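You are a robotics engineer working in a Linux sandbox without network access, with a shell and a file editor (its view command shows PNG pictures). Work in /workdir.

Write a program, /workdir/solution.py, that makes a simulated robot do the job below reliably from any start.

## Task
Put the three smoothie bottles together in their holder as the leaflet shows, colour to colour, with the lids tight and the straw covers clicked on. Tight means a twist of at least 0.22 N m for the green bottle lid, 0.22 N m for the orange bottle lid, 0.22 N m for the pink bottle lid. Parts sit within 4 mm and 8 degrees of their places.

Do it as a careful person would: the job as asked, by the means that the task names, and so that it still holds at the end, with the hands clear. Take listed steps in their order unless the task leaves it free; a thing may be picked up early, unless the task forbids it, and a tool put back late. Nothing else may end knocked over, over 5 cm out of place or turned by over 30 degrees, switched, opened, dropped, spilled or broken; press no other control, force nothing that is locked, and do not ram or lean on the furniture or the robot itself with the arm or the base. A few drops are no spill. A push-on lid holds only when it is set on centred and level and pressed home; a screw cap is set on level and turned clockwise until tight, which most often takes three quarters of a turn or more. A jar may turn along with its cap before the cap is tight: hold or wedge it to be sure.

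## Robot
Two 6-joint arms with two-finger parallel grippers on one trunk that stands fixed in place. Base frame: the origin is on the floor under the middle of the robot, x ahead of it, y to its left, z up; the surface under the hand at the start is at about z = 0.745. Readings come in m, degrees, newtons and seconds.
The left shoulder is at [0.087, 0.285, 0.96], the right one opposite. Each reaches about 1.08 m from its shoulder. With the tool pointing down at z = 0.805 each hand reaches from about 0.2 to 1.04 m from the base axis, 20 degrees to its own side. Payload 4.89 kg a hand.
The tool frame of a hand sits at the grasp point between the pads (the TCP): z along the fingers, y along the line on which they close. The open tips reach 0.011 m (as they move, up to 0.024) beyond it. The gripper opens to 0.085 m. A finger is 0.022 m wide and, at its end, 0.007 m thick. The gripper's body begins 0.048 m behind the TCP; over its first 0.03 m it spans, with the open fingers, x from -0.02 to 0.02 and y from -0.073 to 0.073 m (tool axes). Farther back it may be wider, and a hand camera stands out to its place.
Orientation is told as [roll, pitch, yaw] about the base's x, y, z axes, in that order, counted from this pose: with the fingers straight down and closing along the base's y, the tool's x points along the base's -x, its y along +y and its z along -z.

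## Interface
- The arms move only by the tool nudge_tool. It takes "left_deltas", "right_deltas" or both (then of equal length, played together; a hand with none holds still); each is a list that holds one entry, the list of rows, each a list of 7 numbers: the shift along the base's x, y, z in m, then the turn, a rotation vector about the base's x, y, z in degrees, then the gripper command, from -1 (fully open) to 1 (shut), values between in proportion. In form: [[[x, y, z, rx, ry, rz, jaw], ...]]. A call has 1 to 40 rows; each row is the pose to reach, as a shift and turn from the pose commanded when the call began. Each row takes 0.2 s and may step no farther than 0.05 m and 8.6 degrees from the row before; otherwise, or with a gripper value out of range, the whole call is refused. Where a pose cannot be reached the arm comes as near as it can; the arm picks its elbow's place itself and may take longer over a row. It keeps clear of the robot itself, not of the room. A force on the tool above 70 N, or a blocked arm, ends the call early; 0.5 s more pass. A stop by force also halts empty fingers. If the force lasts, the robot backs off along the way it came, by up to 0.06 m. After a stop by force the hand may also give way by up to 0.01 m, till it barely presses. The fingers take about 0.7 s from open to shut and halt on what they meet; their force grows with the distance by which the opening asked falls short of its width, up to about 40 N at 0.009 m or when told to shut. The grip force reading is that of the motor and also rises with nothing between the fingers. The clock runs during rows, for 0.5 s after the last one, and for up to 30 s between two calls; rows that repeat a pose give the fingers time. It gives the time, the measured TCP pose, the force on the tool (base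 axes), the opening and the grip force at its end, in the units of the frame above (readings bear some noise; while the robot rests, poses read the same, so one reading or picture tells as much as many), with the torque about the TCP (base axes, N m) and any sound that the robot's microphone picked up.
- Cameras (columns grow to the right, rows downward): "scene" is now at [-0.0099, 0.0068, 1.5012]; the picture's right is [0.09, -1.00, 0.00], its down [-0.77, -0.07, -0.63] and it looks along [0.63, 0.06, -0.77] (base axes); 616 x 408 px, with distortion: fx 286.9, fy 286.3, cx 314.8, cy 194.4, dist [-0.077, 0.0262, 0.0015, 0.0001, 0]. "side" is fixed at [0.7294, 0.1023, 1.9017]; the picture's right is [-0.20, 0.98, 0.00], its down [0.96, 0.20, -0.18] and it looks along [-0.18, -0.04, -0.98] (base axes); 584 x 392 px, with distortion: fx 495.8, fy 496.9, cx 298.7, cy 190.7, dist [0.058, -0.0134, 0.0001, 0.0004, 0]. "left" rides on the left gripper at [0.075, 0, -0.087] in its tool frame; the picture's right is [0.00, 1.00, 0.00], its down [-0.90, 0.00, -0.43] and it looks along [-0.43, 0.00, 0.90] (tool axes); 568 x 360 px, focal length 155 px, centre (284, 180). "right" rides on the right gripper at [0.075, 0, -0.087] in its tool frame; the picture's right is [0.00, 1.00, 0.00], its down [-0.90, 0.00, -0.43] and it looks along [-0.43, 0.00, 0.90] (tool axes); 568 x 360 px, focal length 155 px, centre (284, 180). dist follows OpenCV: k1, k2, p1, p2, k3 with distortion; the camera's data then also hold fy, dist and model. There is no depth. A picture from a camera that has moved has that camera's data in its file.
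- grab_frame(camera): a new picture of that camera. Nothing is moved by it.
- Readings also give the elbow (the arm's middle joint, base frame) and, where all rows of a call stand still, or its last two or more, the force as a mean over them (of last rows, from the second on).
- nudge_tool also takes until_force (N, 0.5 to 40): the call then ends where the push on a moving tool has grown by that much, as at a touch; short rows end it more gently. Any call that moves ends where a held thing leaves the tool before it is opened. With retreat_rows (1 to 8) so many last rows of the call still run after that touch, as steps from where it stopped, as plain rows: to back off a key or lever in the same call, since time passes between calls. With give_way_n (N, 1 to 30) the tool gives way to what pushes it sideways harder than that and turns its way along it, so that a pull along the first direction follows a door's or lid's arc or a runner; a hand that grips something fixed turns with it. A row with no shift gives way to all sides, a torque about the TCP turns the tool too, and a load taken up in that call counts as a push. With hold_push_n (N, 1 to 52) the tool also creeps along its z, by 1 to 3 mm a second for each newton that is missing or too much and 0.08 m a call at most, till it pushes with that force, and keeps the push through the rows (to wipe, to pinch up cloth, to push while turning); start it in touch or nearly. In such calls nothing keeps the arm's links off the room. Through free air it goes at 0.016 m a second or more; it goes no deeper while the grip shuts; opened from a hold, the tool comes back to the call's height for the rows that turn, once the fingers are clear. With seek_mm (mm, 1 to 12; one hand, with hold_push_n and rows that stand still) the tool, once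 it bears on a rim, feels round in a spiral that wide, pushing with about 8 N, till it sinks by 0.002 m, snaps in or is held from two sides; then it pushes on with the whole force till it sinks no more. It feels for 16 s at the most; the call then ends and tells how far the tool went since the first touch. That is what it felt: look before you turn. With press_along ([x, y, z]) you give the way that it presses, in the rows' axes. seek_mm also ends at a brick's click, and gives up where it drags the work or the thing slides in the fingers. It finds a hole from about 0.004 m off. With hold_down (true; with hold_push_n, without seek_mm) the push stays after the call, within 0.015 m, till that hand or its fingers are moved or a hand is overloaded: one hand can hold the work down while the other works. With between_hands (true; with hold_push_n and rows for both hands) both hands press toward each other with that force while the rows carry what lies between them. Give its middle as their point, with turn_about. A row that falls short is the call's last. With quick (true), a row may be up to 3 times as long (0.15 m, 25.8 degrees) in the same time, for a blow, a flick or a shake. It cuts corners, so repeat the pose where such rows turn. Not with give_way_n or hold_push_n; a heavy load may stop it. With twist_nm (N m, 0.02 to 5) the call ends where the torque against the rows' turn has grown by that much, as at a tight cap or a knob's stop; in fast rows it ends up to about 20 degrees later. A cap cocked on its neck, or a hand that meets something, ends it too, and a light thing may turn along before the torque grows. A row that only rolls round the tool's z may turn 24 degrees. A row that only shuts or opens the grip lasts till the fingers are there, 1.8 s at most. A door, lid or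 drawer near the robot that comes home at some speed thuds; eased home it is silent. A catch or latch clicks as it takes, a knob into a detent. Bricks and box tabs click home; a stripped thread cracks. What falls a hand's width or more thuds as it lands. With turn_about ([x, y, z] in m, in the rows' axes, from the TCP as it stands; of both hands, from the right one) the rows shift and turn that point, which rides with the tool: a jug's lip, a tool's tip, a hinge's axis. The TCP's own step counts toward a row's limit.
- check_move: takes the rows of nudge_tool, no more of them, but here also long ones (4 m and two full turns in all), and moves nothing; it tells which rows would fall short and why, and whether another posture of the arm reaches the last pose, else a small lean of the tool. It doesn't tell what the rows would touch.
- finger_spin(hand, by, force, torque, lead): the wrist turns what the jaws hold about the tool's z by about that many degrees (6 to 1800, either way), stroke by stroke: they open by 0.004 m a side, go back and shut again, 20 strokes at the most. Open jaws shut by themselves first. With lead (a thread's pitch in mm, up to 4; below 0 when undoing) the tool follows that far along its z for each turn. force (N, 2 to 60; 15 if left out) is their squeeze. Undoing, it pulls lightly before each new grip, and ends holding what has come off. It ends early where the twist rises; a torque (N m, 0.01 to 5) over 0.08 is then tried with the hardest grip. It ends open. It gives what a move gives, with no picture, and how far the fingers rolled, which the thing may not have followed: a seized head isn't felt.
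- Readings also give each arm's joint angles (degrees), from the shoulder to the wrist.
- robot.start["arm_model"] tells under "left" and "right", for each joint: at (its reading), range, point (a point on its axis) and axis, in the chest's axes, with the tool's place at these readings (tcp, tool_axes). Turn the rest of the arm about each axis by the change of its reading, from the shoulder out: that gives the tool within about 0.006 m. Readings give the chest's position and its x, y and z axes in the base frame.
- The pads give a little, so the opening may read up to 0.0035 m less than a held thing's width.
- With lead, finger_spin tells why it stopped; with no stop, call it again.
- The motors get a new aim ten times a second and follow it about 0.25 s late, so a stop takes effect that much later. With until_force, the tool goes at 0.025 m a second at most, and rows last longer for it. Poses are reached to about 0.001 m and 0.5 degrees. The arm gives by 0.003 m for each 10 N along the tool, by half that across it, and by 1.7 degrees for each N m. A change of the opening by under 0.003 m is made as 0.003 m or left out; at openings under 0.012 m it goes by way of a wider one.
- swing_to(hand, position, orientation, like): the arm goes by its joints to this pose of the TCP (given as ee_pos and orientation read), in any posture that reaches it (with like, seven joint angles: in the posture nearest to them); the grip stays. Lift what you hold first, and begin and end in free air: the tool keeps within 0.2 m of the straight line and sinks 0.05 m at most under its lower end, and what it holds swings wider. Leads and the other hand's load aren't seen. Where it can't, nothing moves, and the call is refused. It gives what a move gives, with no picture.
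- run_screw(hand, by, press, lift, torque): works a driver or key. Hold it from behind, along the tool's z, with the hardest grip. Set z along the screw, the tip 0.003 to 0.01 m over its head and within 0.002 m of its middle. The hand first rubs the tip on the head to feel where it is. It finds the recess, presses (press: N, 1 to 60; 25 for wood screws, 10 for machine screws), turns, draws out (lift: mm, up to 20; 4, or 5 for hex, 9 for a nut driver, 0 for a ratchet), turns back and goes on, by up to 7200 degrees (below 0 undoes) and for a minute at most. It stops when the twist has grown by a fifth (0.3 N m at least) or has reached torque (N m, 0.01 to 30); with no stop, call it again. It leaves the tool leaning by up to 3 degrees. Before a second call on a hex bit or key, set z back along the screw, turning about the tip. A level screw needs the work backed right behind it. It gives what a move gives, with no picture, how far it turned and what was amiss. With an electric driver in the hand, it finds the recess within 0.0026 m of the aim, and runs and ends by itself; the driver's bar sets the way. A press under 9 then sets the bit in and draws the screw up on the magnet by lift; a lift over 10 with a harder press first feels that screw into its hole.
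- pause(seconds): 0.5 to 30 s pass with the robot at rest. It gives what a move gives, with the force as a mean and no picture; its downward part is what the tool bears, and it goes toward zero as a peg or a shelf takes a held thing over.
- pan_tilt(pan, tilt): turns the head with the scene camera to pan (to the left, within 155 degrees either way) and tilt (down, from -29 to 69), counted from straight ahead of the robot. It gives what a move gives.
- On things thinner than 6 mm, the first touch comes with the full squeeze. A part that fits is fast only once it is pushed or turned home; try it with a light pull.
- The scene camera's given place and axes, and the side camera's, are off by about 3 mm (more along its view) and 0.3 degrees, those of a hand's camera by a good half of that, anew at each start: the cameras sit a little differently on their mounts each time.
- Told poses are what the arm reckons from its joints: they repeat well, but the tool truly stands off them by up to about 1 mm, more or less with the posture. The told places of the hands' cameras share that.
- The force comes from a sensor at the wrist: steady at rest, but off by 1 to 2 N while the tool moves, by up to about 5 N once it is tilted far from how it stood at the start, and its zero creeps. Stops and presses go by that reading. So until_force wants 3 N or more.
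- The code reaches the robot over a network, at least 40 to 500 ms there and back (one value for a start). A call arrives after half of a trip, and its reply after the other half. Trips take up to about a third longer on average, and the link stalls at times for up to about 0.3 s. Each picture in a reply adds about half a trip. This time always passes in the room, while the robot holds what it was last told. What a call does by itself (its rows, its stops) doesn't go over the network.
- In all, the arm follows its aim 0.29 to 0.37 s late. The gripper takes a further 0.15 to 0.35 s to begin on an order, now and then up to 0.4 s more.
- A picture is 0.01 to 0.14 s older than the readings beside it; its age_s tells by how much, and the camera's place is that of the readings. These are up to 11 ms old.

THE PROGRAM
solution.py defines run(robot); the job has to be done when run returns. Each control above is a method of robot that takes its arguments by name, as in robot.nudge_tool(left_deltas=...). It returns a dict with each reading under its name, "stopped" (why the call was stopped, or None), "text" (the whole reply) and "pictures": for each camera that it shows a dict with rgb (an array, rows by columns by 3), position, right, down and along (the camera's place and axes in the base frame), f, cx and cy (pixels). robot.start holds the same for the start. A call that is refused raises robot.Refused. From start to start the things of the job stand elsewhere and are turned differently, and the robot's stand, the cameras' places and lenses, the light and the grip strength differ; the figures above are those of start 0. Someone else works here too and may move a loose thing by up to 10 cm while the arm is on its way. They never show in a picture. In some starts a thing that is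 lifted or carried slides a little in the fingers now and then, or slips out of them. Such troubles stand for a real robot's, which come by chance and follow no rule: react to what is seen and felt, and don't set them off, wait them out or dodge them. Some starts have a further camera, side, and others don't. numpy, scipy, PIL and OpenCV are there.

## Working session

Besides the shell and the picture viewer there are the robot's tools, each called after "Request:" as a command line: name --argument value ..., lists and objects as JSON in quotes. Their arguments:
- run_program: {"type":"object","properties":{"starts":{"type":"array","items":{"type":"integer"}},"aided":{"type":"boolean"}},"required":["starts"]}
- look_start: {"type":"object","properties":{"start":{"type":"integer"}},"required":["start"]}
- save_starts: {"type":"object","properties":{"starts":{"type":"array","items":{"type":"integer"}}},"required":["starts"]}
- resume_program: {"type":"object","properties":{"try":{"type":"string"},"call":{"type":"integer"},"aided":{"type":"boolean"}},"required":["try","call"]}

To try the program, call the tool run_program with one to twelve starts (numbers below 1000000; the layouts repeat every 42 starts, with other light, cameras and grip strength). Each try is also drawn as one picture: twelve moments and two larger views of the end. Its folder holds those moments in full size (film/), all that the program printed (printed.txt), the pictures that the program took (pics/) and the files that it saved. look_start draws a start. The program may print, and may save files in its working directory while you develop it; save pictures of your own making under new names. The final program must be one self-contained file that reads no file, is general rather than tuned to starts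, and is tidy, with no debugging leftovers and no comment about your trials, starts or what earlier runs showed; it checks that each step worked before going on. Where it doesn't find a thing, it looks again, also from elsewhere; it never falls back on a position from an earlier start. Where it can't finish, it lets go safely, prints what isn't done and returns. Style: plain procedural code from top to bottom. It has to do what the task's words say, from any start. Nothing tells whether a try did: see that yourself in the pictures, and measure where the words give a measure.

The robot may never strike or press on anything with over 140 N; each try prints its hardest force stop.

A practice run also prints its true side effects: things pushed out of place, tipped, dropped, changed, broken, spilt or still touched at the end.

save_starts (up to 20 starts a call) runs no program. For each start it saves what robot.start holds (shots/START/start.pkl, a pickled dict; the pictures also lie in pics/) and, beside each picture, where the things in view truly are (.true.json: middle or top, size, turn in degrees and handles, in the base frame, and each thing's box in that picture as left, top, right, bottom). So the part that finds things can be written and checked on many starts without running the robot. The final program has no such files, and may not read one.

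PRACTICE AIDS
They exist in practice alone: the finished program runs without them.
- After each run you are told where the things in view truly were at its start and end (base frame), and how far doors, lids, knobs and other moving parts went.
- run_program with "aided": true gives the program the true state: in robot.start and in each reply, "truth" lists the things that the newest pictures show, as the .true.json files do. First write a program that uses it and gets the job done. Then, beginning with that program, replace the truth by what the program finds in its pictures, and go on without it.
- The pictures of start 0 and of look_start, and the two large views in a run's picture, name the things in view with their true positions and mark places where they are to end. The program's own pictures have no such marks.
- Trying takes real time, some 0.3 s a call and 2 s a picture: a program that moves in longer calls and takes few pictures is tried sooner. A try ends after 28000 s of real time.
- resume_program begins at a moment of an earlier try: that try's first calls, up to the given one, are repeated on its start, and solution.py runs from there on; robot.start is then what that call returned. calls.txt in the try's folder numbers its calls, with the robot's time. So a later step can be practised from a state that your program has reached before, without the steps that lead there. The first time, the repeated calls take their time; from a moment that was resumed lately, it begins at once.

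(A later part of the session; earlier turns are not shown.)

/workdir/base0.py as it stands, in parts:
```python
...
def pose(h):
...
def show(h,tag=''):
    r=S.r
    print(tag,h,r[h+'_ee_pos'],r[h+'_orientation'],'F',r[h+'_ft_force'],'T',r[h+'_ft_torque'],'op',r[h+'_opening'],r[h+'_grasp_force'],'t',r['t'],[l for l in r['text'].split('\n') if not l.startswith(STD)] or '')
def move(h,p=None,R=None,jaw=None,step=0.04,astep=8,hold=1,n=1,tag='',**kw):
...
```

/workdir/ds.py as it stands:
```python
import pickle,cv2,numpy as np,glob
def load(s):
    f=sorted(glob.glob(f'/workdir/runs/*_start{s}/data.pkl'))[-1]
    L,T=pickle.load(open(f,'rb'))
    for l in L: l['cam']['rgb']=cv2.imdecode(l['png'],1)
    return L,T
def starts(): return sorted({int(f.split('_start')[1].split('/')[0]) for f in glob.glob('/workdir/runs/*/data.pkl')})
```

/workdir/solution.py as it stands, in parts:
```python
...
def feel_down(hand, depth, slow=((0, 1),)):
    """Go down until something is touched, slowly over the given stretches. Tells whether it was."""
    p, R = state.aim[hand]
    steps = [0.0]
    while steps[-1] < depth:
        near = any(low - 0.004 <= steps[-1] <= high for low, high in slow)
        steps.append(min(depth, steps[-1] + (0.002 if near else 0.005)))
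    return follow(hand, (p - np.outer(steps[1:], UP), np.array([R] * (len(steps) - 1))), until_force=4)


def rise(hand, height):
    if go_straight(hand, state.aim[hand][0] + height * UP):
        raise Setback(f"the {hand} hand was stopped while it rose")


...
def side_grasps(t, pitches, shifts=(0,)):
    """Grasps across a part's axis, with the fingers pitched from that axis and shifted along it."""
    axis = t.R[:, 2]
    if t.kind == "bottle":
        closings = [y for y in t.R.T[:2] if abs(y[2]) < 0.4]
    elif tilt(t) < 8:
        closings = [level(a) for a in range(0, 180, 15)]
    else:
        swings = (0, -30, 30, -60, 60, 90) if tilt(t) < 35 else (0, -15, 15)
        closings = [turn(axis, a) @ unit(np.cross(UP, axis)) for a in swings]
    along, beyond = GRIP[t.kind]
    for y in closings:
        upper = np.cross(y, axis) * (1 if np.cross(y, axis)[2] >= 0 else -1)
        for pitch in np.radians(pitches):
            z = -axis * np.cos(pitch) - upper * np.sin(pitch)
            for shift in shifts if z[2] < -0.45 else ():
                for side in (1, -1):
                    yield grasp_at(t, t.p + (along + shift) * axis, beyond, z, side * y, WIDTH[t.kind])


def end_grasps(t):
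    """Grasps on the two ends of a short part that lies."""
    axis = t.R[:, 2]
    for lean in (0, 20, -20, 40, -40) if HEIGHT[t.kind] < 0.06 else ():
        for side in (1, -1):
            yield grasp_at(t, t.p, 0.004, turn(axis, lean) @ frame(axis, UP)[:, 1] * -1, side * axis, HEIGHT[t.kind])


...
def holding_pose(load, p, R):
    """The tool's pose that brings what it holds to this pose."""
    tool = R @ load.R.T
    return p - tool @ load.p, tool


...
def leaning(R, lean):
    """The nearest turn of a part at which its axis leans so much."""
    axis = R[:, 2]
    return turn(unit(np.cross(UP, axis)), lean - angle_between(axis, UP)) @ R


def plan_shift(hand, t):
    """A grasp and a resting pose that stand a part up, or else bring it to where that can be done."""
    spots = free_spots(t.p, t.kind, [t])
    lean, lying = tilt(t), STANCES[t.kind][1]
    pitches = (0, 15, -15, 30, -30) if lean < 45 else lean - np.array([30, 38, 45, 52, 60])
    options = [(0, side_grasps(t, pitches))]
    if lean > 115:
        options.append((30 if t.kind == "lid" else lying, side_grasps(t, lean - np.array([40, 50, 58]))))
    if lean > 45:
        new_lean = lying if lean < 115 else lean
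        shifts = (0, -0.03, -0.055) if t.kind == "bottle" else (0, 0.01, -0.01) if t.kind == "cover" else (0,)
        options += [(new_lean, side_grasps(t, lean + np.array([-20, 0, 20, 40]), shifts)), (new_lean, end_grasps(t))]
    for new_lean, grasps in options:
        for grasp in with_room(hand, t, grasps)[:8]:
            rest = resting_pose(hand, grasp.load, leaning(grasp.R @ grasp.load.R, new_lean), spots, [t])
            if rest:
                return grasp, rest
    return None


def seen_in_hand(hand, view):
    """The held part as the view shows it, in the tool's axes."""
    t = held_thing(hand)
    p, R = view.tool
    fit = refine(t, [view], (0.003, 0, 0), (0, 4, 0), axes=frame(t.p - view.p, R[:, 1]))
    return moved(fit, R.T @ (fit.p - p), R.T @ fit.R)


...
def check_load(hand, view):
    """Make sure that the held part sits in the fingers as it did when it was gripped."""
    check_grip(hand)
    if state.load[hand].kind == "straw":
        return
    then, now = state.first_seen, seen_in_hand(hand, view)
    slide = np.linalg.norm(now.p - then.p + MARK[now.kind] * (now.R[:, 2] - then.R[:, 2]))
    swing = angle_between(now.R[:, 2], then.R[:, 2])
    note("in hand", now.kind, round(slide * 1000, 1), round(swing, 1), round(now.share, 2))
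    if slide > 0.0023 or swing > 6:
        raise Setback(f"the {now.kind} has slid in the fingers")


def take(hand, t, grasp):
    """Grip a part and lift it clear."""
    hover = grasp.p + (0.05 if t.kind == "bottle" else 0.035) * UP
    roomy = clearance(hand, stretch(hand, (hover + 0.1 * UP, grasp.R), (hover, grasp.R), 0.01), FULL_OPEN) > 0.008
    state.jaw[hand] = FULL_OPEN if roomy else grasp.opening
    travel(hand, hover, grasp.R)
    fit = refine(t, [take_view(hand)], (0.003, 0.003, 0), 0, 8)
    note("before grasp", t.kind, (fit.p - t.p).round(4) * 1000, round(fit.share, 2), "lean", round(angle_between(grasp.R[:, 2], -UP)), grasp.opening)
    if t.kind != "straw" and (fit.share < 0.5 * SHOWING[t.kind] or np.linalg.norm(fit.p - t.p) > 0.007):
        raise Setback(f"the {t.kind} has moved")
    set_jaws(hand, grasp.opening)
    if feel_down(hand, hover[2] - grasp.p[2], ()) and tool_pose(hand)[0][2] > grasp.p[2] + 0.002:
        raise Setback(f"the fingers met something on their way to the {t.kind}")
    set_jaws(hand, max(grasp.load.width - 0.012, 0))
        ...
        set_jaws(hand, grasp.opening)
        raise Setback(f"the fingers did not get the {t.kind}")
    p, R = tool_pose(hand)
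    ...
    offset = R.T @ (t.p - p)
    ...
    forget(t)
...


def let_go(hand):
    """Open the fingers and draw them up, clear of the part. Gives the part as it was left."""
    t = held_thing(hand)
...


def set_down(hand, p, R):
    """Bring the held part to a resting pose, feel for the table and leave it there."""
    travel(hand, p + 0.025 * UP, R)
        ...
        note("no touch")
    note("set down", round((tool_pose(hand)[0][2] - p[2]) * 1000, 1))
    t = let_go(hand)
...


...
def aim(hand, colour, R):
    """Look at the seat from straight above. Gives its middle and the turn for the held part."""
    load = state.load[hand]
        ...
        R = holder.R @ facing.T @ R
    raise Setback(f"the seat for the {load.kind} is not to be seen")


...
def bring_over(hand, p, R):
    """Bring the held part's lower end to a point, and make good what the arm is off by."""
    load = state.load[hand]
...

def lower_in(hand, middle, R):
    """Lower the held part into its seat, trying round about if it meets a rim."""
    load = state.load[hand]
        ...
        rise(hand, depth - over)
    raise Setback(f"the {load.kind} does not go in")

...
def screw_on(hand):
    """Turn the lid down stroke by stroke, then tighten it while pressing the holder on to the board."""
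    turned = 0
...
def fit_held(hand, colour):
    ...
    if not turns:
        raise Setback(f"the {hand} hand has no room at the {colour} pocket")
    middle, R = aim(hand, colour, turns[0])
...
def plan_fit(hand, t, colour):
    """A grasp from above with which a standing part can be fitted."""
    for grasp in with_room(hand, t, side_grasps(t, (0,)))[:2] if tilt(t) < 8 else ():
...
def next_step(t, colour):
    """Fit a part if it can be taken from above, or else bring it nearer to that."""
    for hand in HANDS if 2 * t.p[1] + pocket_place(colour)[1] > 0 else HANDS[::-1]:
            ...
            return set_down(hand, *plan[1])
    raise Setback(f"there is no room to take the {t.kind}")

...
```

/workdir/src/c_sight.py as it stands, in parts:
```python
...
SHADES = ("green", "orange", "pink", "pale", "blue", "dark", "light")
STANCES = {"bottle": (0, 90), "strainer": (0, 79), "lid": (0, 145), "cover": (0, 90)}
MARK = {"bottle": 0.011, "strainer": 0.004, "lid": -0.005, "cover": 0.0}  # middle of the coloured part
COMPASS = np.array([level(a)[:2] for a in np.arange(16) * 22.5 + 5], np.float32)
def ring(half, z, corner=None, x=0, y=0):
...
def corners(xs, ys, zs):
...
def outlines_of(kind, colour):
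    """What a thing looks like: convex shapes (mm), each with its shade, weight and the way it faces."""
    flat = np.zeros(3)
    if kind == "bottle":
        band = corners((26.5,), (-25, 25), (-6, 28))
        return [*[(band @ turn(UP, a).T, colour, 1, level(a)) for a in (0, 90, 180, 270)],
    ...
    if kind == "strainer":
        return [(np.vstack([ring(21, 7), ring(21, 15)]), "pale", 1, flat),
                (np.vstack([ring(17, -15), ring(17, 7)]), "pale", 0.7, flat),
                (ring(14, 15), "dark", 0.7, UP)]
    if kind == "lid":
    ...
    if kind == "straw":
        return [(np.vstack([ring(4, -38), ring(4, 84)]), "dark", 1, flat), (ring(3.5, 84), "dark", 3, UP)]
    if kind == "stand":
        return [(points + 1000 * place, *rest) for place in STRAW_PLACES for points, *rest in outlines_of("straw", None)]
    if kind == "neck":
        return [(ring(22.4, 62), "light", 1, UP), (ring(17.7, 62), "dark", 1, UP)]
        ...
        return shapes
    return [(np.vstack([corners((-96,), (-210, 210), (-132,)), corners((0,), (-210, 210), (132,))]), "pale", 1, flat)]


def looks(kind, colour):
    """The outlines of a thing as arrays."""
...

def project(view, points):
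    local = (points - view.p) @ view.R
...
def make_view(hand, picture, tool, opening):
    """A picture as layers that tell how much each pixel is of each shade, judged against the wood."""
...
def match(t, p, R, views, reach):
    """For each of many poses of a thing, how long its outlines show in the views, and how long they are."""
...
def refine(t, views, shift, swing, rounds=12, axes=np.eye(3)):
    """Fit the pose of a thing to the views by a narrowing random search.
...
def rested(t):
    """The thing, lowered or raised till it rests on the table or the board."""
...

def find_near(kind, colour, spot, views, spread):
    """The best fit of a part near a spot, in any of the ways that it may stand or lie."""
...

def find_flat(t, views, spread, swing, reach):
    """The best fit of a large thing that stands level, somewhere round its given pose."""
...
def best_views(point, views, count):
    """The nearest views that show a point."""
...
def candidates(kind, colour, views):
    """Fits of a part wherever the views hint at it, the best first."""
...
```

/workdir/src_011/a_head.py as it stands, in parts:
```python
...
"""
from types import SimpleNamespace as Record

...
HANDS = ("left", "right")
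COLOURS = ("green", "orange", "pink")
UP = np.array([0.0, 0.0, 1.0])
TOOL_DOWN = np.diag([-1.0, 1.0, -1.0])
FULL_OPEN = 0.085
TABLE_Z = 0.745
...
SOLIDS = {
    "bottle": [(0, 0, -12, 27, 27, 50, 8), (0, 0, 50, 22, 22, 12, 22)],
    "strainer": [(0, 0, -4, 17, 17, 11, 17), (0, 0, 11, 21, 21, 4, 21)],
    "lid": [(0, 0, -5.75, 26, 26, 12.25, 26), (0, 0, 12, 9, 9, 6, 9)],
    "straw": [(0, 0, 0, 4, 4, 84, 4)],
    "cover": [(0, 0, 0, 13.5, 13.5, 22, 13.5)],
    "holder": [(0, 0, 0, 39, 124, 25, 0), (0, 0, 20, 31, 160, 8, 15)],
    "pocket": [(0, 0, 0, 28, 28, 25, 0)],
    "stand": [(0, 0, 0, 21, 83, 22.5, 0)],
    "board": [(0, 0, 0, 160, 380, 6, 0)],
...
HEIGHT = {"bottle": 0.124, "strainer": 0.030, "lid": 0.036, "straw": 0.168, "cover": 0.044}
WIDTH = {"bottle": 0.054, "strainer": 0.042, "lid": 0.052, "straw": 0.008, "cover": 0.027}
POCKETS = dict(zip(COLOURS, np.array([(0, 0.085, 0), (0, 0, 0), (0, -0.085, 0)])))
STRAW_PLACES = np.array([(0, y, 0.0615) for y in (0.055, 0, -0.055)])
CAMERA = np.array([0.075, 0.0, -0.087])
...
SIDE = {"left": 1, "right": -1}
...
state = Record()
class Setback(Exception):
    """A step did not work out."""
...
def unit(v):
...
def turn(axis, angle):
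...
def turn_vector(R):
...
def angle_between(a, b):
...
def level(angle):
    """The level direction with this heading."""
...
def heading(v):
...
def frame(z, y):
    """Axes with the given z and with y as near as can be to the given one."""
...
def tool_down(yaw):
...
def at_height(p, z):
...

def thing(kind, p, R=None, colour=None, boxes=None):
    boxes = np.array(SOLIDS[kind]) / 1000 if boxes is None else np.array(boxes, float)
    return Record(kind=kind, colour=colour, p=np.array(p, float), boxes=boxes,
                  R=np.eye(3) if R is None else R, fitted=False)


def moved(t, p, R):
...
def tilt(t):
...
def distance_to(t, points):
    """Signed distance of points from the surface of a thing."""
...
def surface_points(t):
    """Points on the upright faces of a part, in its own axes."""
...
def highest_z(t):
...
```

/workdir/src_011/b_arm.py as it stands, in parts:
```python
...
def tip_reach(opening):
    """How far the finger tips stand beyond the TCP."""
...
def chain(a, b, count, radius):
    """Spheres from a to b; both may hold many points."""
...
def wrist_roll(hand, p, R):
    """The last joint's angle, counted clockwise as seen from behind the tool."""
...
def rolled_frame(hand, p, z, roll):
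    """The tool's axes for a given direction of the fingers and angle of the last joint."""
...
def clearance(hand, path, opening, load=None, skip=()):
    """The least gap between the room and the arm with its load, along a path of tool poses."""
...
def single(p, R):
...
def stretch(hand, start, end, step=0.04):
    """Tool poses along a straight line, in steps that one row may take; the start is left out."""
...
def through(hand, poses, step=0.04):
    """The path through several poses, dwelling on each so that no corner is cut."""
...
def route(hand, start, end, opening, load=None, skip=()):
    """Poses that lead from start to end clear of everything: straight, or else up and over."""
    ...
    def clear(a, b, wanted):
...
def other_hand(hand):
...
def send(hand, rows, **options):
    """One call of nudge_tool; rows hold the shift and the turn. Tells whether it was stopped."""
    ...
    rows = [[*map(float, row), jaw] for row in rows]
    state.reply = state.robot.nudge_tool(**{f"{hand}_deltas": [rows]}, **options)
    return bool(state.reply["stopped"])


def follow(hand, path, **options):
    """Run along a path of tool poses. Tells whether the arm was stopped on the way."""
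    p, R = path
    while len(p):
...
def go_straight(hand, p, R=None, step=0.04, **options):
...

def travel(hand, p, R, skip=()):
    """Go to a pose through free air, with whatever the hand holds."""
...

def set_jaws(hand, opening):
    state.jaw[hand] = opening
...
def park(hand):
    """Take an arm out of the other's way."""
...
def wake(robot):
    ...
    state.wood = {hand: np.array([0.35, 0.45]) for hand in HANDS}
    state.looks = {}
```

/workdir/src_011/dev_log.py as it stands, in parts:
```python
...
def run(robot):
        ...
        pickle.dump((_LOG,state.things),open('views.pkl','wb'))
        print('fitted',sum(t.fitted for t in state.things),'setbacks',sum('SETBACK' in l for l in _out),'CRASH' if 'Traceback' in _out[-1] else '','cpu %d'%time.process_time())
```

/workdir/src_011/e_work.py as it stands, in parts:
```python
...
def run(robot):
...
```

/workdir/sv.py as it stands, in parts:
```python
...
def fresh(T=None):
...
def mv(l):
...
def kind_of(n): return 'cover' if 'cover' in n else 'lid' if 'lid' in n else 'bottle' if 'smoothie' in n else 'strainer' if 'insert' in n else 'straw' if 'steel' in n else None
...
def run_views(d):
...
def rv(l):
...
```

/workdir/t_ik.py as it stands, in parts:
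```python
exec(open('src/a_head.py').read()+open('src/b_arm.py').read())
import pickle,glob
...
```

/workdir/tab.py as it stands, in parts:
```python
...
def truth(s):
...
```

```bash
cd /workdir && python - <<'E'
s=open('src/c_sight.py').read()
a=s.index('def find_near'); b=s.index('def find_flat')
s=s[:a]+'''def find_near(kind, colour, spot, views, spread, guesses=()):
    """The best fit of a part near a spot, in any of the ways that it may stand or lie, or as guessed."""
    random = np.random.default_rng(0)
    fits = [refine(t, views, 0.003, 5, 7) for t in guesses]
    for lean in STANCES[kind]:
        t = thing(kind, spot, turn((0, 1, 0), lean), colour)
        R = Rotation.from_rotvec(np.outer(np.linspace(0, 360, 160), UP), degrees=True).as_matrix() @ t.R
        p = rested(t).p + (random.normal(size=(160, 3)) * spread - R[:, :, 2] * MARK[kind]) * (1, 1, 0)
        shown, length = match(t, p, R, views, 0.008)
        for i in np.argsort(0.15 * length - shown)[:2]:
            fits.append(refine(moved(t, p[i], R[i]), views, (0.006, 0.006, 0.003), (0, 0, 12), 7))
    fits.sort(key=lambda t: -t.merit)
    best = fits[0]
    flipped = moved(best, best.p + 2 * MARK[kind] * best.R[:, 2], best.R * (1, -1, -1))
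    return max((refine(t, views, 0.003, 7) for t in (*fits[:3], flipped)), key=lambda t: t.merit)


'''+s[b:]
s=s.replace('''STANCES = {"bottle": (0, 90), "strainer": (0, 79), "lid": (0, 145), "cover": (0, 90)}''','''STANCES = {"bottle": (0, 90), "strainer": (0, 79, 180), "lid": (0, 90, 145), "cover": (0, 90, 180)}''')
s=s.replace('''        return [(np.vstack([ring(21, 7), ring(21, 15)]), "pale", 1, flat),
                (np.vstack([ring(17, -15), ring(17, 7)]), "pale", 0.7, flat),
                (ring(14, 15), "dark", 0.7, UP)]''','''        flange, basket = np.vstack([ring(21.2, 7), ring(21.2, 15)]), np.vstack([ring(17, -15), ring(17, 7)])
        return [(flange, "pale", 0.7, flat), (flange, "light", 0.5, flat), (basket, "pale", 0.5, flat),
                (basket, "light", 0.3, flat), (ring(14.2, 15), "dark", 1.5, UP), (ring(5.3, -15), "dark", 1.5, -UP)]''')
open('src/c_sight.py','w').write(s)
E
cat > t13.py <<'E'
# close-study benchmark on recorded runs: t13.py kinds run...
exec(open('/workdir/sv.py').read())
import sys,itertools
E={}
for d in sys.argv[2:]:
  if d.startswith('009'):
    L,T=load(int(d[-1])); fresh(T); G=[[l for l in L if l['tag']==tag] for tag in dict.fromkeys(l['tag'] for l in L if ' ' in l['tag'])]; get=mv
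  else:
    L,things=run_views(d); G=[list(g) for k,g in itertools.groupby(L,lambda l:(l['tag'][-2],l['hand'])) if k[0]=='views_round']; G=[g[i:i+4] for g in G for i in range(0,len(g),4)]; get=rv
  rng=np.random.default_rng(1); done=[]
  for g in G:
    c=np.mean([l['cam']['position'] for l in g],0); tt=[t for t in g[-1]['truth'] or [] if kind_of(t['name']) and t['centre'][2]<.823]
    if not tt or len(g)<2: continue
    t=min(tt,key=lambda t:np.linalg.norm((t['centre']-c)[:2])); k=kind_of(t['name'])
    if k not in sys.argv[1] or np.linalg.norm((t['centre']-c)[:2])>.08 or (t['centre'],g[0]['hand']) in done: continue
    done.append((t['centre'],g[0]['hand'])); V=[get(l) for l in g]; t0=time.time()
    f=find_near(k,None if k=='strainer' else t['name'].split()[0],np.array(t['centre'])+rng.normal(size=3)*.004,V,.006)
    e=np.linalg.norm((f.p-t['centre'])[:2])*1000; a=abs(tilt(f)-t['tilt']); E.setdefault(k+(' up' if t['tilt']<8 else ' lying'),[]).append((e,abs(f.p[2]-t['centre'][2])*1000,a,f.share,time.time()-t0))
    if e>2.5 or a>6: print(d,g[0].get('call'),k,len(V),((f.p-t['centre'])*1000).round(1),'tilt %.0f/%d share %.2f'%(tilt(f),t['tilt'],f.share))
for k,e in sorted(E.items()): e=np.array(e); print(k,len(e),'mean',e.mean(0).round(2),'max',e.max(0).round(1)[:3],'min share %.2f'%e[:,3].min())
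E
R="009_start0 009_start1 009_start2 009_start3 010_start0 010_start2 010_start3 011_start0 011_start3 011_start5"
(python t13.py strainer,cover $R > v/o1.txt &  python t13.py bottle,lid $R > v/o2.txt; wait); cat v/o1.txt v/o2.txt
```

```text
009_start1 None cover 4 [ 2.6 -2.   0.8] tilt 88/90 share 0.62
009_start3 None strainer 3 [-2.5 -0.4  1.9] tilt 5/0 share 0.52
cover lying 13 mean [1.21 1.01 1.22 0.79 0.36] max [3.3 3.8 4.3] min share 0.56
cover up 1 mean [0.92 2.48 0.33 0.86 0.33] max [0.9 2.5 0.3] min share 0.86
strainer lying 7 mean [1.07 1.63 1.16 0.45 0.98] max [1.7 4.2 2.4] min share 0.41
strainer up 24 mean [0.98 1.71 1.19 0.62 1.  ] max [2.5 4.9 4.6] min share 0.52
010_start0 83 bottle 3 [0.6 2.5 0.7] tilt 90/90 share 0.41
bottle lying 11 mean [1.91 0.93 0.58 0.42 0.88] max [2.6 2.8 1.7] min share 0.36
bottle up 26 mean [0.94 1.39 0.33 0.4  0.95] max [1.7 3.8 0.8] min share 0.25
lid lying 3 mean [1.05 0.94 2.09 0.73 0.71] max [2.1 1.  2.8] min share 0.69
lid up 14 mean [0.77 1.01 1.22 0.79 0.69] max [1.4 2.3 2.2] min share 0.69
```

```bash
cd /workdir && cat > t14.py <<'E'
# survey benchmark: t14.py kinds run...
exec(open('/workdir/sv.py').read())
import sys,itertools
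from tab import truth
for d in sys.argv[2:]:
  s=int(d.split('start')[1]); T=truth(s%42)
  if d.startswith('009'):
    L,T=load(s); H=fresh(T); state.holder=thing('holder',H); state.leaflet=state.things[0] if state.things else thing('leaflet',H+(.35,0,.095)); V=[mv(l) for l in L[:8]]
  else:
    L,things=run_views(d); state.holder=thing('holder',state.board.p+(-.045,0,.031)); V=[rv(l) for l in L if 'overview' in l['tag'] and 'survey' in l['tag']]
  for k in sys.argv[1].split(','):
    for c in (COLOURS if k!='strainer' else [None]):
        t0=time.time(); C=candidates(k,c,V); tt=[t for t in T if kind_of(t['name'])==k and (not c or c in t['name'])]; out=[]
        for f in C[:2 if c else 6]:
            t=min(tt,key=lambda t:np.linalg.norm(f.p-t['centre'])); e=np.linalg.norm(f.p-t['centre'])*1000
            out.append('%.2f'%(f.share)+('[%.0f %+.0f]'%(e,tilt(f)-t['tilt']) if e<25 else ''))
        print((d[2:]+' '+k+' ') if c in (None,'green') else '|',*out,'%.0fs'%(time.time()-t0),end=' ' if c in ('green','orange') else '\n')
E
R="009_start1 009_start2 010_start0 010_start2 010_start3 011_start5"
(python t14.py strainer,cover $R > v/o1.txt &  python t14.py bottle,lid $R > v/o2.txt; wait); cat v/o1.txt v/o2.txt
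```

```text
9_start1 strainer  0.63[2 +3] 0.61[3 +4] 0.43[4 +8] 0.23 0.22 0.21 12s
9_start1 cover  0.76[3 +1] 0.37 2s | 0.55[1 -2] 0.43 2s | 0.73[1 -3] 0.37 1s
9_start2 strainer  0.58[2 +2] 0.57[2 +2] 0.40[3 +6] 0.22 0.22 0.19 11s
9_start2 cover  0.74[2 +4] 0.38 2s | 0.48[2 +3] 0.37 2s | 0.71[2 +1] 0.44 2s
0_start0 strainer  0.55[3 +2] 0.49[4 +8] 0.40[13 +77] 0.22 0.17 0.17 11s
0_start0 cover  0.77[3 -0] 0.33 2s | 0.64[3 -4] 0.34 1s | 0.67[2 -3] 0.32 1s
0_start2 strainer  0.58[2 +2] 0.55[1 +2] 0.43[4 +17] 0.26 0.21 0.20 11s
0_start2 cover  0.77[2 +2] 0.37 2s | 0.60[1 +4] 0.35 2s | 0.72[2 -1] 0.39 1s
0_start3 strainer  0.64[2 +4] 0.40[10 +87] 0.30 0.20 0.20 0.17 9s
0_start3 cover  0.84[1 +1] 0.38 2s | 0.66[1 +3] 0.31 1s | 0.70[3 -3] 0.42 1s
1_start5 strainer  0.57[3 +6] 0.56[3 +0] 0.42[4 +19] 0.24 0.22 0.20 13s
1_start5 cover  0.67[2 -1] 0.37 2s | 0.67[2 -9] 0.32 2s | 0.67[2 +2] 0.33 1s
9_start1 bottle  0.39[1 +1] 0.15 8s | 0.39[2 +2] 0.33[2 +2] 8s | 0.48[4 -4] 0.17[4 -6] 7s
9_start1 lid  0.74[2 +3] 0.29 3s | 0.74[2 +2] 0.47 3s | 0.75[1 +2] 0.49 2s
9_start2 bottle  0.39[2 +1] 0.38[2 +0] 8s | 0.37[1 +2] 0.37[1 +2] 7s | 0.36[4 -5] 0.30[4 -5] 8s
9_start2 lid  0.76[3 +3] 0.33 3s | 0.70[3 -2] 0.25 3s | 0.74[2 +1] 0.43 3s
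0_start0 bottle  0.33[3 +1] 0.33[4 +2] 8s | 0.36[5 +0] 0.14 6s | 0.35[4 +1] 0.35[4 +0] 7s
0_start0 lid  0.72[3 +1] 0.31 3s | 0.60[5 +2] 0.37 2s | 0.69[2 +1] 0.52 3s
0_start2 bottle  0.36[2 +0] 0.13 8s | 0.42[1 +2] 0.42[1 +2] 7s | 0.37[3 -3] 0.36[3 -2] 7s
0_start2 lid  0.78[2 +2] 0.32 3s | 0.64[2 -3] 0.33 3s | 0.77[2 +2] 0.42 2s
0_start3 bottle  0.40[1 +1] 0.15 8s | 0.38[2 +1] 0.32[4 +4] 6s | 0.41[2 +0] 0.41[3 -0] 7s
0_start3 lid  0.80[1 +1] 0.32 3s | 0.75[2 +1] 0.45 2s | 0.78[1 +1] 0.46 3s
1_start5 bottle  0.36[3 +1] 0.36[3 +1] 9s | 0.32[1 +2] 0.31[2 +3] 8s | 0.30[4 +1] 0.30[3 +1] 7s
1_start5 lid  0.69[1 +2] 0.31 3s | 0.62[1 +3] 0.37 3s | 0.66[2 +1] 0.40 2s
```

```bash
cd /workdir && python - <<'E'
s=open('src/a_head.py').read()
s=s.replace('''    "pocket": [(0, 0, 0, 28, 28, 25, 0)],\n''','')
s=s.replace('''STRAW_PLACES =''','''# How high over the table the middle of each part is when it is home, and the faces that it is aimed at.
SEAT = {"bottle": 0.079, "strainer": 0.134, "lid": 0.1475, "straw": 0.105, "cover": 0.176,
        "holder": 0.037, "pocket": 0.062, "neck": 0.141, "flange": 0.149, "straw end": 0.177}
STRAW_PLACES =''')
s=s.replace('''def thing(kind, p, R=None, colour=None, boxes=None):
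    boxes = np.array(SOLIDS[kind]) / 1000 if boxes is None else np.array(boxes, float)
    return Record(kind=kind, colour=colour, p=np.array(p, float), boxes=boxes,
                  R=np.eye(3) if R is None else R, fitted=False)
''','''def thing(kind, p, R=np.eye(3), colour=None):
    """A thing at a pose. A part that has been fitted gets the colour of its pocket as its home."""
    boxes = np.array(SOLIDS.get(kind, ())) / 1000
    return Record(kind=kind, colour=colour, p=np.array(p, float), R=R, boxes=boxes, home=None)
''')
s=s.replace("from types import","from functools import lru_cache\nfrom types import")
open('src/a_head.py','w').write(s)

s=open('src/c_sight.py').read()
s=s.replace('''    """What a thing looks like: convex shapes (mm), each with its shade, weight and the way it faces."""''','''    """What a thing looks like: convex shapes (mm), each with its shade, weight and the way it faces.

    For the holder, colour tells instead which face shows at each of its pockets.
    """''')
a=s.index('    if kind == "neck":'); b=s.index('    return [(np.vstack([corners((-96,)')
s=s[:a]+'''    if kind == "straw end":
        return [(np.vstack([ring(4, -10), ring(4, 12)]), "dark", 1, flat)]
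    if kind == "neck":
        return [(ring(22.4, 0), "light", 1, UP), (ring(17.7, 0), "dark", 1, UP)]
    if kind == "flange":
        return [(ring(21.4, 0), "light", 1, UP), (ring(14.2, 0), "dark", 1, UP)]
    if kind == "pocket":
        return [(corners((-28.3, 28.3), (-28.3, 28.3), (0,)), "dark", 0.6, UP)]
    if kind == "holder":
        shapes = [(corners((-38.5, 38.5), (-124, 124), (-25, 25)), "blue", 0.3, flat)]
        for (name, place), face in zip(POCKETS.items(), colour):
            shapes.append((corners((-38, -29.5), (-24.5, 24.5), (25,)) + 1000 * place, name, 1, UP))
            middle = 1000 * at_height(place, SEAT[face] - SEAT["holder"])
            shapes += [(points + middle, *rest) for points, *rest in outlines_of(face, name)]
        return shapes
'''+s[b:]
a=s.index('def looks('); b=s.index('def project')
s=s[:a]+'''@lru_cache(maxsize=None)
def looks(kind, colour):
    """The outlines of a thing as arrays."""
    points, shades, weights, facings = zip(*outlines_of(kind, colour))
    return Record(points=np.array([np.resize(p, (40, 3)) / 1000 for p in points], np.float32),
                  layers=np.array([SHADES.index(shade) for shade in shades]),
                  weights=np.array(weights), facings=np.array(facings))


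'''+s[b:]
open('src/c_sight.py','w').write(s)
s=open('src/b_arm.py').read()
s=s.replace("    state.looks = {}\n","")
open('src/b_arm.py','w').write(s)
E
cat > t15.py <<'E'
# composite holder fit in aim / overview views
exec(open('/workdir/sv.py').read())
import sys
for d in sys.argv[1:]:
  L,things=run_views(d); out=[]
  for l in L:
    if l['tag'][-2] in('aim','look_from_above','calibrate') and l['truth']:
        H=state.board.p+(-.045,0,.031); T=l['truth']; faces=[]
        hs=[t for t in T if 'holder' in t['name']]
        st=[t for t in T if 'smoothie' in t['name'] and abs(t['centre'][2]-.824)<.002]
        if hs: H=at_height(hs[0]['centre'],.782)
        for c in COLOURS:
            ks=[kind_of(t['name']) for t in T if np.linalg.norm((t['centre']-H-POCKETS[c])[:2])<.006 and t['centre'][2]<.91]
            faces.append('lid' if 'lid' in ks else 'flange' if 'strainer' in ks else 'neck' if 'bottle' in ks else 'pocket')
        v=rv(l); h=thing('holder',H+(.003,-.003,0),turn(UP,1.5),tuple(faces))
        if not best_views(H,[v],1): continue
        f=refine(h,[v],(.004,.004,0),(0,0,2)); g=refine(moved(h,H+(.03,.04,0),h.R),[v],(.004,.004,0),(0,0,2))
        out.append('%s %s %.0f,%.0f %.1f %.2f(%.2f)'%(l['tag'][-2][:3],''.join(x[0] for x in faces),*((f.p-H)[:2]*1000),heading(f.R[:,0]),f.share,g.share))
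  print(d,' | '.join(out[:44]))
E
python t15.py 011_start5 011_start3
```

```text
011_start5 loo ppp 0,-0 -0.3 0.69(0.05) | loo ppp 1,-1 0.7 0.67(0.03) | loo ppp -1,-1 -0.2 0.70(0.06) | loo ppp 0,-0 -0.2 0.68(0.04) | loo ppp -5,0 -0.8 0.68(0.02) | loo ppp 7,-2 -0.9 0.66(0.07) | loo ppp 7,-1 -0.3 0.69(0.05) | loo ppp 5,-0 -0.2 0.55(0.07) | loo ppp 1,0 0.3 0.64(0.09) | cal ppp 2,-2 0.0 0.58(0.03) | cal ppp -3,0 -0.6 0.64(0.07) | cal ppp 1,3 -0.1 0.69(0.04) | cal ppp -1,-3 -0.4 0.67(0.04) | aim ppp -1,0 -0.5 0.31(0.03) | aim npp 0,-1 -0.4 0.46(0.03) | aim nnp -0,-1 -0.5 0.56(0.05) | aim nnn 0,2 0.1 0.35(0.04) | aim fnn -1,0 -0.1 0.34(0.02) | aim fnn 0,0 -0.5 0.40(0.02) | aim ffn 0,-0 -0.3 0.39(0.03) | aim fff -1,-1 -0.3 0.57(0.03) | aim fff -1,-1 -0.3 0.57(0.01) | aim lff -1,-0 -0.7 0.50(0.03) | aim llf -1,-1 -0.2 0.47(0.02) | aim lll 0,0 -1.3 0.46(0.06) | aim lll -1,0 -1.0 0.48(0.08) | aim lll 0,-1 -0.8 0.40(0.06) | aim lll -1,0 -0.9 0.39(0.03) | loo ppl 4,-5 -1.0 0.37(0.04) | loo ppl 2,-7 -1.5 0.13(0.05) | loo ppl 1,-2 1.1 0.27(0.08) | loo lll -1,-0 -0.9 0.50(0.01) | loo ppl 6,-3 -1.2 0.38(0.08) | loo ppl 1,-2 3.3 0.32(0.04) | loo ppl 3,-2 1.1 0.22(0.05) | loo lll -0,-0 -1.1 0.42(0.07) | loo ppl 4,-5 -0.9 0.37(0.04) | loo ppl 2,-6 -1.4 0.13(0.04) | loo ppl 2,-2 1.2 0.26(0.10) | loo lll -1,-1 -0.9 0.49(0.01) | loo ppl 7,-2 -1.1 0.37(0.14) | loo ppl 1,-2 3.2 0.31(0.04) | loo ppl 2,-1 1.8 0.22(0.06) | loo lll -0,-0 -1.1 0.43(0.07)
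011_start3 loo ppp 0,-0 0.6 0.71(0.07) | loo ppp -2,2 0.4 0.64(0.02) | loo ppp -1,2 -0.1 0.69(0.08) | loo ppp -0,0 -0.2 0.67(0.07) | loo ppp -1,-1 -0.2 0.67(0.07) | loo ppp -3,1 -0.8 0.70(0.07) | loo ppp -2,1 -0.1 0.72(0.09) | loo ppp -2,-0 -0.2 0.55(0.09) | loo ppp -1,-1 -0.8 0.65(0.12) | cal ppp 1,-1 -0.1 0.58(0.09) | cal ppp 1,-2 -0.5 0.61(0.07) | cal ppp -3,-1 0.0 0.60(0.03) | cal ppp 1,3 -0.3 0.59(0.06) | aim ppp -1,1 0.3 0.39(0.03) | aim npp -2,1 0.4 0.41(0.05) | aim nnp 2,-0 -1.9 0.56(0.06) | aim nnn 1,0 1.5 0.43(0.04) | aim fnn -1,0 -0.3 0.35(0.03) | loo ffn -4,4 -0.4 0.51(0.06) | loo ffn -0,4 1.1 0.43(0.03) | loo ffn -3,3 -0.6 0.47(0.04) | loo ffn -2,2 -0.6 0.52(0.07) | loo ffn -1,1 -0.7 0.55(0.03) | loo ffn -3,1 0.2 0.32(0.04) | loo ffn 1,-0 -0.2 0.51(0.05) | loo ffn -0,-1 -0.8 0.59(0.06) | loo ffn -4,4 -0.5 0.52(0.07) | loo ffn -1,4 0.8 0.43(0.03) | loo ffn -3,2 -0.5 0.47(0.04) | loo ffn -2,2 -0.5 0.53(0.08) | loo ffn -2,1 -0.7 0.56(0.03) | loo ffn -4,1 1.1 0.30(0.04) | loo ffn 0,-0 -0.2 0.51(0.05) | loo ffn 0,-1 -0.8 0.59(0.06) | loo ffn -4,5 -0.5 0.52(0.07) | loo ffn -1,4 0.9 0.43(0.05) | loo ffn -3,3 -0.4 0.48(0.05) | loo ffn -2,2 -0.4 0.53(0.07) | loo ffn -2,2 -0.8 0.55(0.03) | loo ffn -2,0 -0.1 0.32(0.04) | loo ffn 0,-0 -0.2 0.51(0.05) | loo ffn -0,-1 -0.9 0.61(0.06) | loo ffn -4,4 -0.4 0.52(0.06) | loo ffn -1,4 1.2 0.43(0.03)
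```

```bash
cd /workdir && cat > src/d_look.py <<'E'
# ---------------------------------------------------------------- looking round

# The share of its outlines that a thing has to show, to count as seen.
SHOWING = {"bottle": 0.22, "strainer": 0.33, "lid": 0.50, "straw": 0.25, "cover": 0.45,
           "holder": 0.20, "pocket": 0.30, "neck": 0.35, "flange": 0.45, "straw end": 0.30}
# The face that a seated part shows from above.
FACE = {"bottle": "neck", "strainer": "flange", "lid": "lid", "straw": "straw end", "cover": "cover"}


def take_view(hand):
    picture = state.robot.grab_frame(camera=hand)["pictures"][hand]
    return make_view(hand, picture, tool_pose(hand), reading(hand, "opening"))


def plainness(fit):
    """Above 1 if a fit counts as seen. Less is asked of it after each setback."""
    return fit.share / (SHOWING[fit.kind] * state.strictness)


def loose(kind=None, colour=None):
    """The known parts that are not yet fitted."""
    return [t for t in state.things if t.kind in HEIGHT and not t.home and kind in (None, t.kind)
            and (colour is None or t.colour in (None, colour))]


def fitted(kind, colour):
    return any(t.kind == kind and t.home == colour for t in state.things)


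def seated(kind, colour):
    """A part, or one of its faces, as it sits when it is home."""
    place = state.holder.p + state.holder.R @ POCKETS[colour]
    return thing(kind, at_height(place, TABLE_Z + SEAT[kind]), state.holder.R, colour if kind in PAINTED else None)


def top_face(colour):
    return next((FACE[kind] for kind in ("lid", "strainer", "bottle") if fitted(kind, colour)), "pocket")


def forget(t):
    state.things = [other for other in state.things if other is not t]


def overlaps(t, others):
    points = 0.7 * surface_points(t) @ t.R.T + t.p
    return any(distance_to(other, points).min() < -0.003 for other in others if other.kind != "board")


def believed(fit):
    """A fitted pose, put straight and on the table where it nearly is so."""
    if tilt(fit) < (3 if fit.kind == "straw" else 8):
        fit = moved(fit, fit.p, frame(UP, fit.R[:, 1]))
    resting = rested(fit)
    return resting if -0.006 < resting.p[2] - fit.p[2] < 0.008 else fit


def look_from_above(hand, p, yaw):
    """A view from high up, in a list that is empty if the arm can't get there."""
    pose = at_height(p, TABLE_Z + 0.355), tool_down(yaw)
    if not way_to(hand, *pose):
        return []
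    travel(hand, *pose)
    return [take_view(hand)]


def overview(yaw, shift):
    """Views of the whole table from both hands."""
    views = []
    for hand in HANDS:
        park(other_hand(hand))
        for x, y in ((0, 0.40), (0.17, 0.40), (0.17, 0.12), (0, 0.12)):
            p = state.board.p + (x - 0.045, SIDE[hand] * (y + shift), 0)
            views += look_from_above(hand, np.minimum(p, (0.75, 1, 1)), yaw)
    return views


def find_holder():
    """Find the holder, and with it the table and the board that it stands on."""
    park("right")
    guess = thing("holder", (0.55, 0, TABLE_Z + SEAT["holder"]), colour=("pocket",) * 3)
    views = []
    for x, y in ((0.62, 0.10), (0.48, 0.0), (0.70, 0.25), (0.55, -0.15)):
        views += look_from_above("left", (x, y), 0)
        holder = find_flat(guess, views, (0.25, 0.3, 0), 12, 0.02)
        if plainness(holder) > 2:
            break
    else:
        raise Setback("the holder is not to be seen")
    x, y = holder.p[:2]
    state.holder = holder
    state.board = thing("board", (x + 0.045, y, TABLE_Z + 0.006))
    state.table = (x - 0.17, y - 0.78), (x + 0.50, y + 0.78)
    state.things += [holder, state.board, thing("wall", (x, y - 0.88, 1)),
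                     thing("wall", (x + 0.70, y, 1), turn(UP, 90))]


def find_furniture(views):
    """Find the leaflet and the stand with its straws, both behind the holder."""
    behind = at_height(state.holder.p, TABLE_Z)
    state.leaflet = find_flat(thing("leaflet", behind + (0.35, 0, 0.1325)), views, (0.08, 0.2, 0), 10, 0.02)
    stand = thing("stand", behind + (0.145, 0, 0.0345))
    stand = find_flat(stand, best_views(stand.p, views, 4), (0.04, 0.04, 0), 2, 0.004)
    state.things += [state.leaflet, stand]
    state.things += [thing("straw", stand.p + stand.R @ place) for place in STRAW_PLACES]


def missing():
    """The parts whose places are not known, each as kind and colour."""
    wanted = [(kind, colour if kind in PAINTED else None) for kind in HEIGHT for colour in COLOURS]
    for t in state.things + list(state.load.values()):
        if t and (t.kind, t.colour) in wanted:
            wanted.remove((t.kind, t.colour))
    return wanted


def find_parts(views, wanted, doubted=()):
    """Add the wanted parts that the views show, the plainest first, but none at a doubted place."""
    fits = [believed(fit) for kind, colour in dict.fromkeys(wanted) if kind != "straw" for fit in candidates(kind, colour, views)]
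    for fit in sorted(fits, key=plainness, reverse=True):
        if ((fit.kind, fit.colour) in wanted and plainness(fit) > 0.95 and not overlaps(fit, state.things)
                and not any(t.kind == fit.kind and np.linalg.norm(t.p - fit.p) < 0.02 for t in doubted)):
            note("found", fit.kind, fit.colour, fit.p.round(3), round(tilt(fit)), round(fit.share, 2))
            state.things.append(fit)
            wanted.remove((fit.kind, fit.colour))


def keep_track(views, parts):
    """Correct the poses of parts that these views show, and find those that have been moved."""
    gone = []
    for t in parts:
        near = [view for view in best_views(t.p, views, 4) if in_sight(t, t.p, view.p)]
        if t.kind != "straw" and len(near) >= 3:
            fit = believed(refine(t, near, 0.004, 6, 8))
            if plainness(fit) > 0.95:
                t.p, t.R = fit.p, fit.R
            elif plainness(fit) < 0.5:
                note("gone", t.kind, t.colour, t.p.round(3), round(fit.share, 2))
                forget(t)
                gone.append((t.kind, t.colour))
    find_parts(views, gone)


def follow_holder(views, widely):
    """Find the holder anew and take all that is fitted along with it. Tells whether it was seen."""
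    holder = state.holder
    holder.colour = tuple(map(top_face, COLOURS))
    fit = refine(holder, views, (0.004, 0.004, 0), (0, 0, 2))
    if widely and plainness(fit) < 1.5:
        fit = max(fit, find_flat(holder, views, (0.12, 0.12, 0), 40, 0.02), key=plainness)
    note("holder", ((fit.p - holder.p) * 1000).round(1), round(heading(fit.R[:, 0]), 1), round(fit.share, 2))
    if plainness(fit) < 1:
        return False
    holder.p, holder.R = fit.p, fit.R
    for t in state.things:
        if t.home:
            t.p, t.R = seated(t.kind, t.home).p, holder.R
    return True


def in_sight(t, point, camera):
    ray = chain(point, camera, 30, 0)[3:, :3]
    return all(distance_to(other, ray).min() > 0.002 for other in state.things
               if other is not t and other.kind != "straw")


def view_pose(hand, t, point, azimuth):
    """The nearest free pose from which the camera sees a point from about this side."""
    lowest = TABLE_Z + (0.17 if loose("bottle") else 0)
    for slope in (0.55, 0.25):
        for height in (0.16, 0.20, 0.24, 0.29, 0.35):
            for side in azimuth + np.array([0, -20, 20]):
                camera, R = point + height * (UP + slope * level(side)), tool_down(side + 180)
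                p = camera - R @ CAMERA
                if p[2] > lowest and clearance(hand, single(p, R), FULL_OPEN) >= 0.02 and in_sight(t, point, camera):
                    return p, R
    return None


def views_round(hand, t):
    """Close views of a part from all round, or none if the hand can't see it from two sides."""
    point = t.p + t.R[:, 2] * (0.07 if t.kind == "straw" and tilt(t) < 45 else 0)
    first = heading(t.R[:, 2]) if tilt(t) > 45 else 45
    poses = [pose for pose in (view_pose(hand, t, point, first + a) for a in (0, 90, 180, 270)) if pose]
    poses.sort(key=lambda pose: wrist_roll(hand, *pose), reverse=bool(wrist_roll(hand, *state.aim[hand]) > 0))
    views = []
    for pose in poses if len(poses) >= 2 else ():
        if way_to(hand, *pose):
            travel(hand, *pose)
            views.append(take_view(hand))
    return views if len(views) >= 2 else []


def study(hand, t):
    """Measure a loose part from all round, and its neighbours with it. Tells whether this hand could."""
    views = views_round(hand, t)
    if not views:
        return False
    if t.kind == "straw":
        fit = believed(refine(t, views, (0.004, 0.004, 0.002), 1.5))
    else:
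        fit = believed(find_near(t.kind, t.colour, t.p + MARK[t.kind] * t.R[:, 2], views, 0.006, [t]))
    note("studied", t.kind, t.colour, hand, len(views), fit.p.round(4), round(tilt(fit)), round(fit.share, 2))
    others = [other for other in loose() if other is not t and np.linalg.norm(other.p - t.p) < 0.25]
    if plainness(fit) < 0.9:
        forget(t)
        state.doubted.append(t)
        keep_track(views, others)
        find_parts(views, [(t.kind, t.colour)], [t])
        raise Setback(f"the {t.kind} is not where it was")
    t.p, t.R = fit.p, fit.R
    keep_track(views, others)
    return True


def overhead_pose(hand, point, R):
    """The lowest free pose with the camera straight over a point."""
    load = state.load[hand]
    for height in np.arange(0.13, 0.38, 0.01):
        p = point + height * UP - R @ CAMERA
        if clearance(hand, single(p, R), load.width if load else FULL_OPEN, load) >= 0.03:
            return p, R
    raise Setback(f"the {hand} hand can't look from above")


def calibrate(hand):
    """Find where the hand's camera truly sits, from two opposite views of the holder's middle pocket."""
    park(other_hand(hand))
    seen = []
    for yaw in (-90, 90):
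        travel(hand, *overhead_pose(hand, state.holder.p + 0.12 * UP, tool_down(yaw)))
        view = take_view(hand)
        if not follow_holder([view], True):
            raise Setback("the holder is not to be seen")
        seen.append(refine(seated("pocket", COLOURS[1]), [view], (0.002, 0.002, 0), (0, 0, 1)).p)
    shift = view.tool[1].T @ (seen[0] - seen[1]) / 2
    if np.linalg.norm(shift) > 0.007:
        raise Setback("the holder did not keep still")
    state.camera_shift[hand] += shift
    note('calibrated', hand, (shift * 1000).round(1), np.mean(seen, 0).round(4))
E
cat > src/e_work.py <<'E'
# ---------------------------------------------------------------- planning grasps

# Where a part is gripped: the point on its axis, and how far the finger tips go beyond that point.
GRIP = {"bottle": (0.012, 0.010), "strainer": (0.011, 0.006), "lid": (-0.005, 0.006),
        "straw": (0.064, 0.006), "cover": (0.002, 0.005)}
LYING = {"bottle": 90, "strainer": 79, "lid": 90, "straw": 90, "cover": 90}  # the lean of a part on its side
ROOM = 0.0025  # the least gap between the hand and anything else


def grasp_at(t, point, beyond, z, y, width):
    R = frame(z, y)
    p = point + (beyond - tip_reach(width)) * z
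    part = frame(t.R[:, 2], y) if width == WIDTH[t.kind] else t.R
    load = moved(t, R.T @ (t.p - p), R.T @ part)
    load.width = width
    return Record(p=p, R=R, load=load)


def side_grasps(t, pitches, shifts=(0,)):
    """Grasps across a part's axis, with the fingers pitched from that axis and shifted along it."""
    axis = t.R[:, 2]
    if t.kind == "bottle":
        closings = [y for y in t.R.T[:2] if abs(y[2]) < 0.4]
    elif abs(axis[2]) > 0.99:
        closings = [unit(np.cross(axis, level(a))) for a in range(0, 180, 15)]
    else:
        swings = (0, -30, 30, -60, 60, 90) if abs(axis[2]) > 0.8 else (0, -15, 15)
        closings = [turn(axis, a) @ unit(np.cross(UP, axis)) for a in swings]
    along, beyond = GRIP[t.kind]
    for y in closings:
        upper = np.cross(y, axis) * (1 if np.cross(y, axis)[2] >= 0 else -1)
        for pitch in np.radians(pitches):
            z = -axis * np.cos(pitch) - upper * np.sin(pitch)
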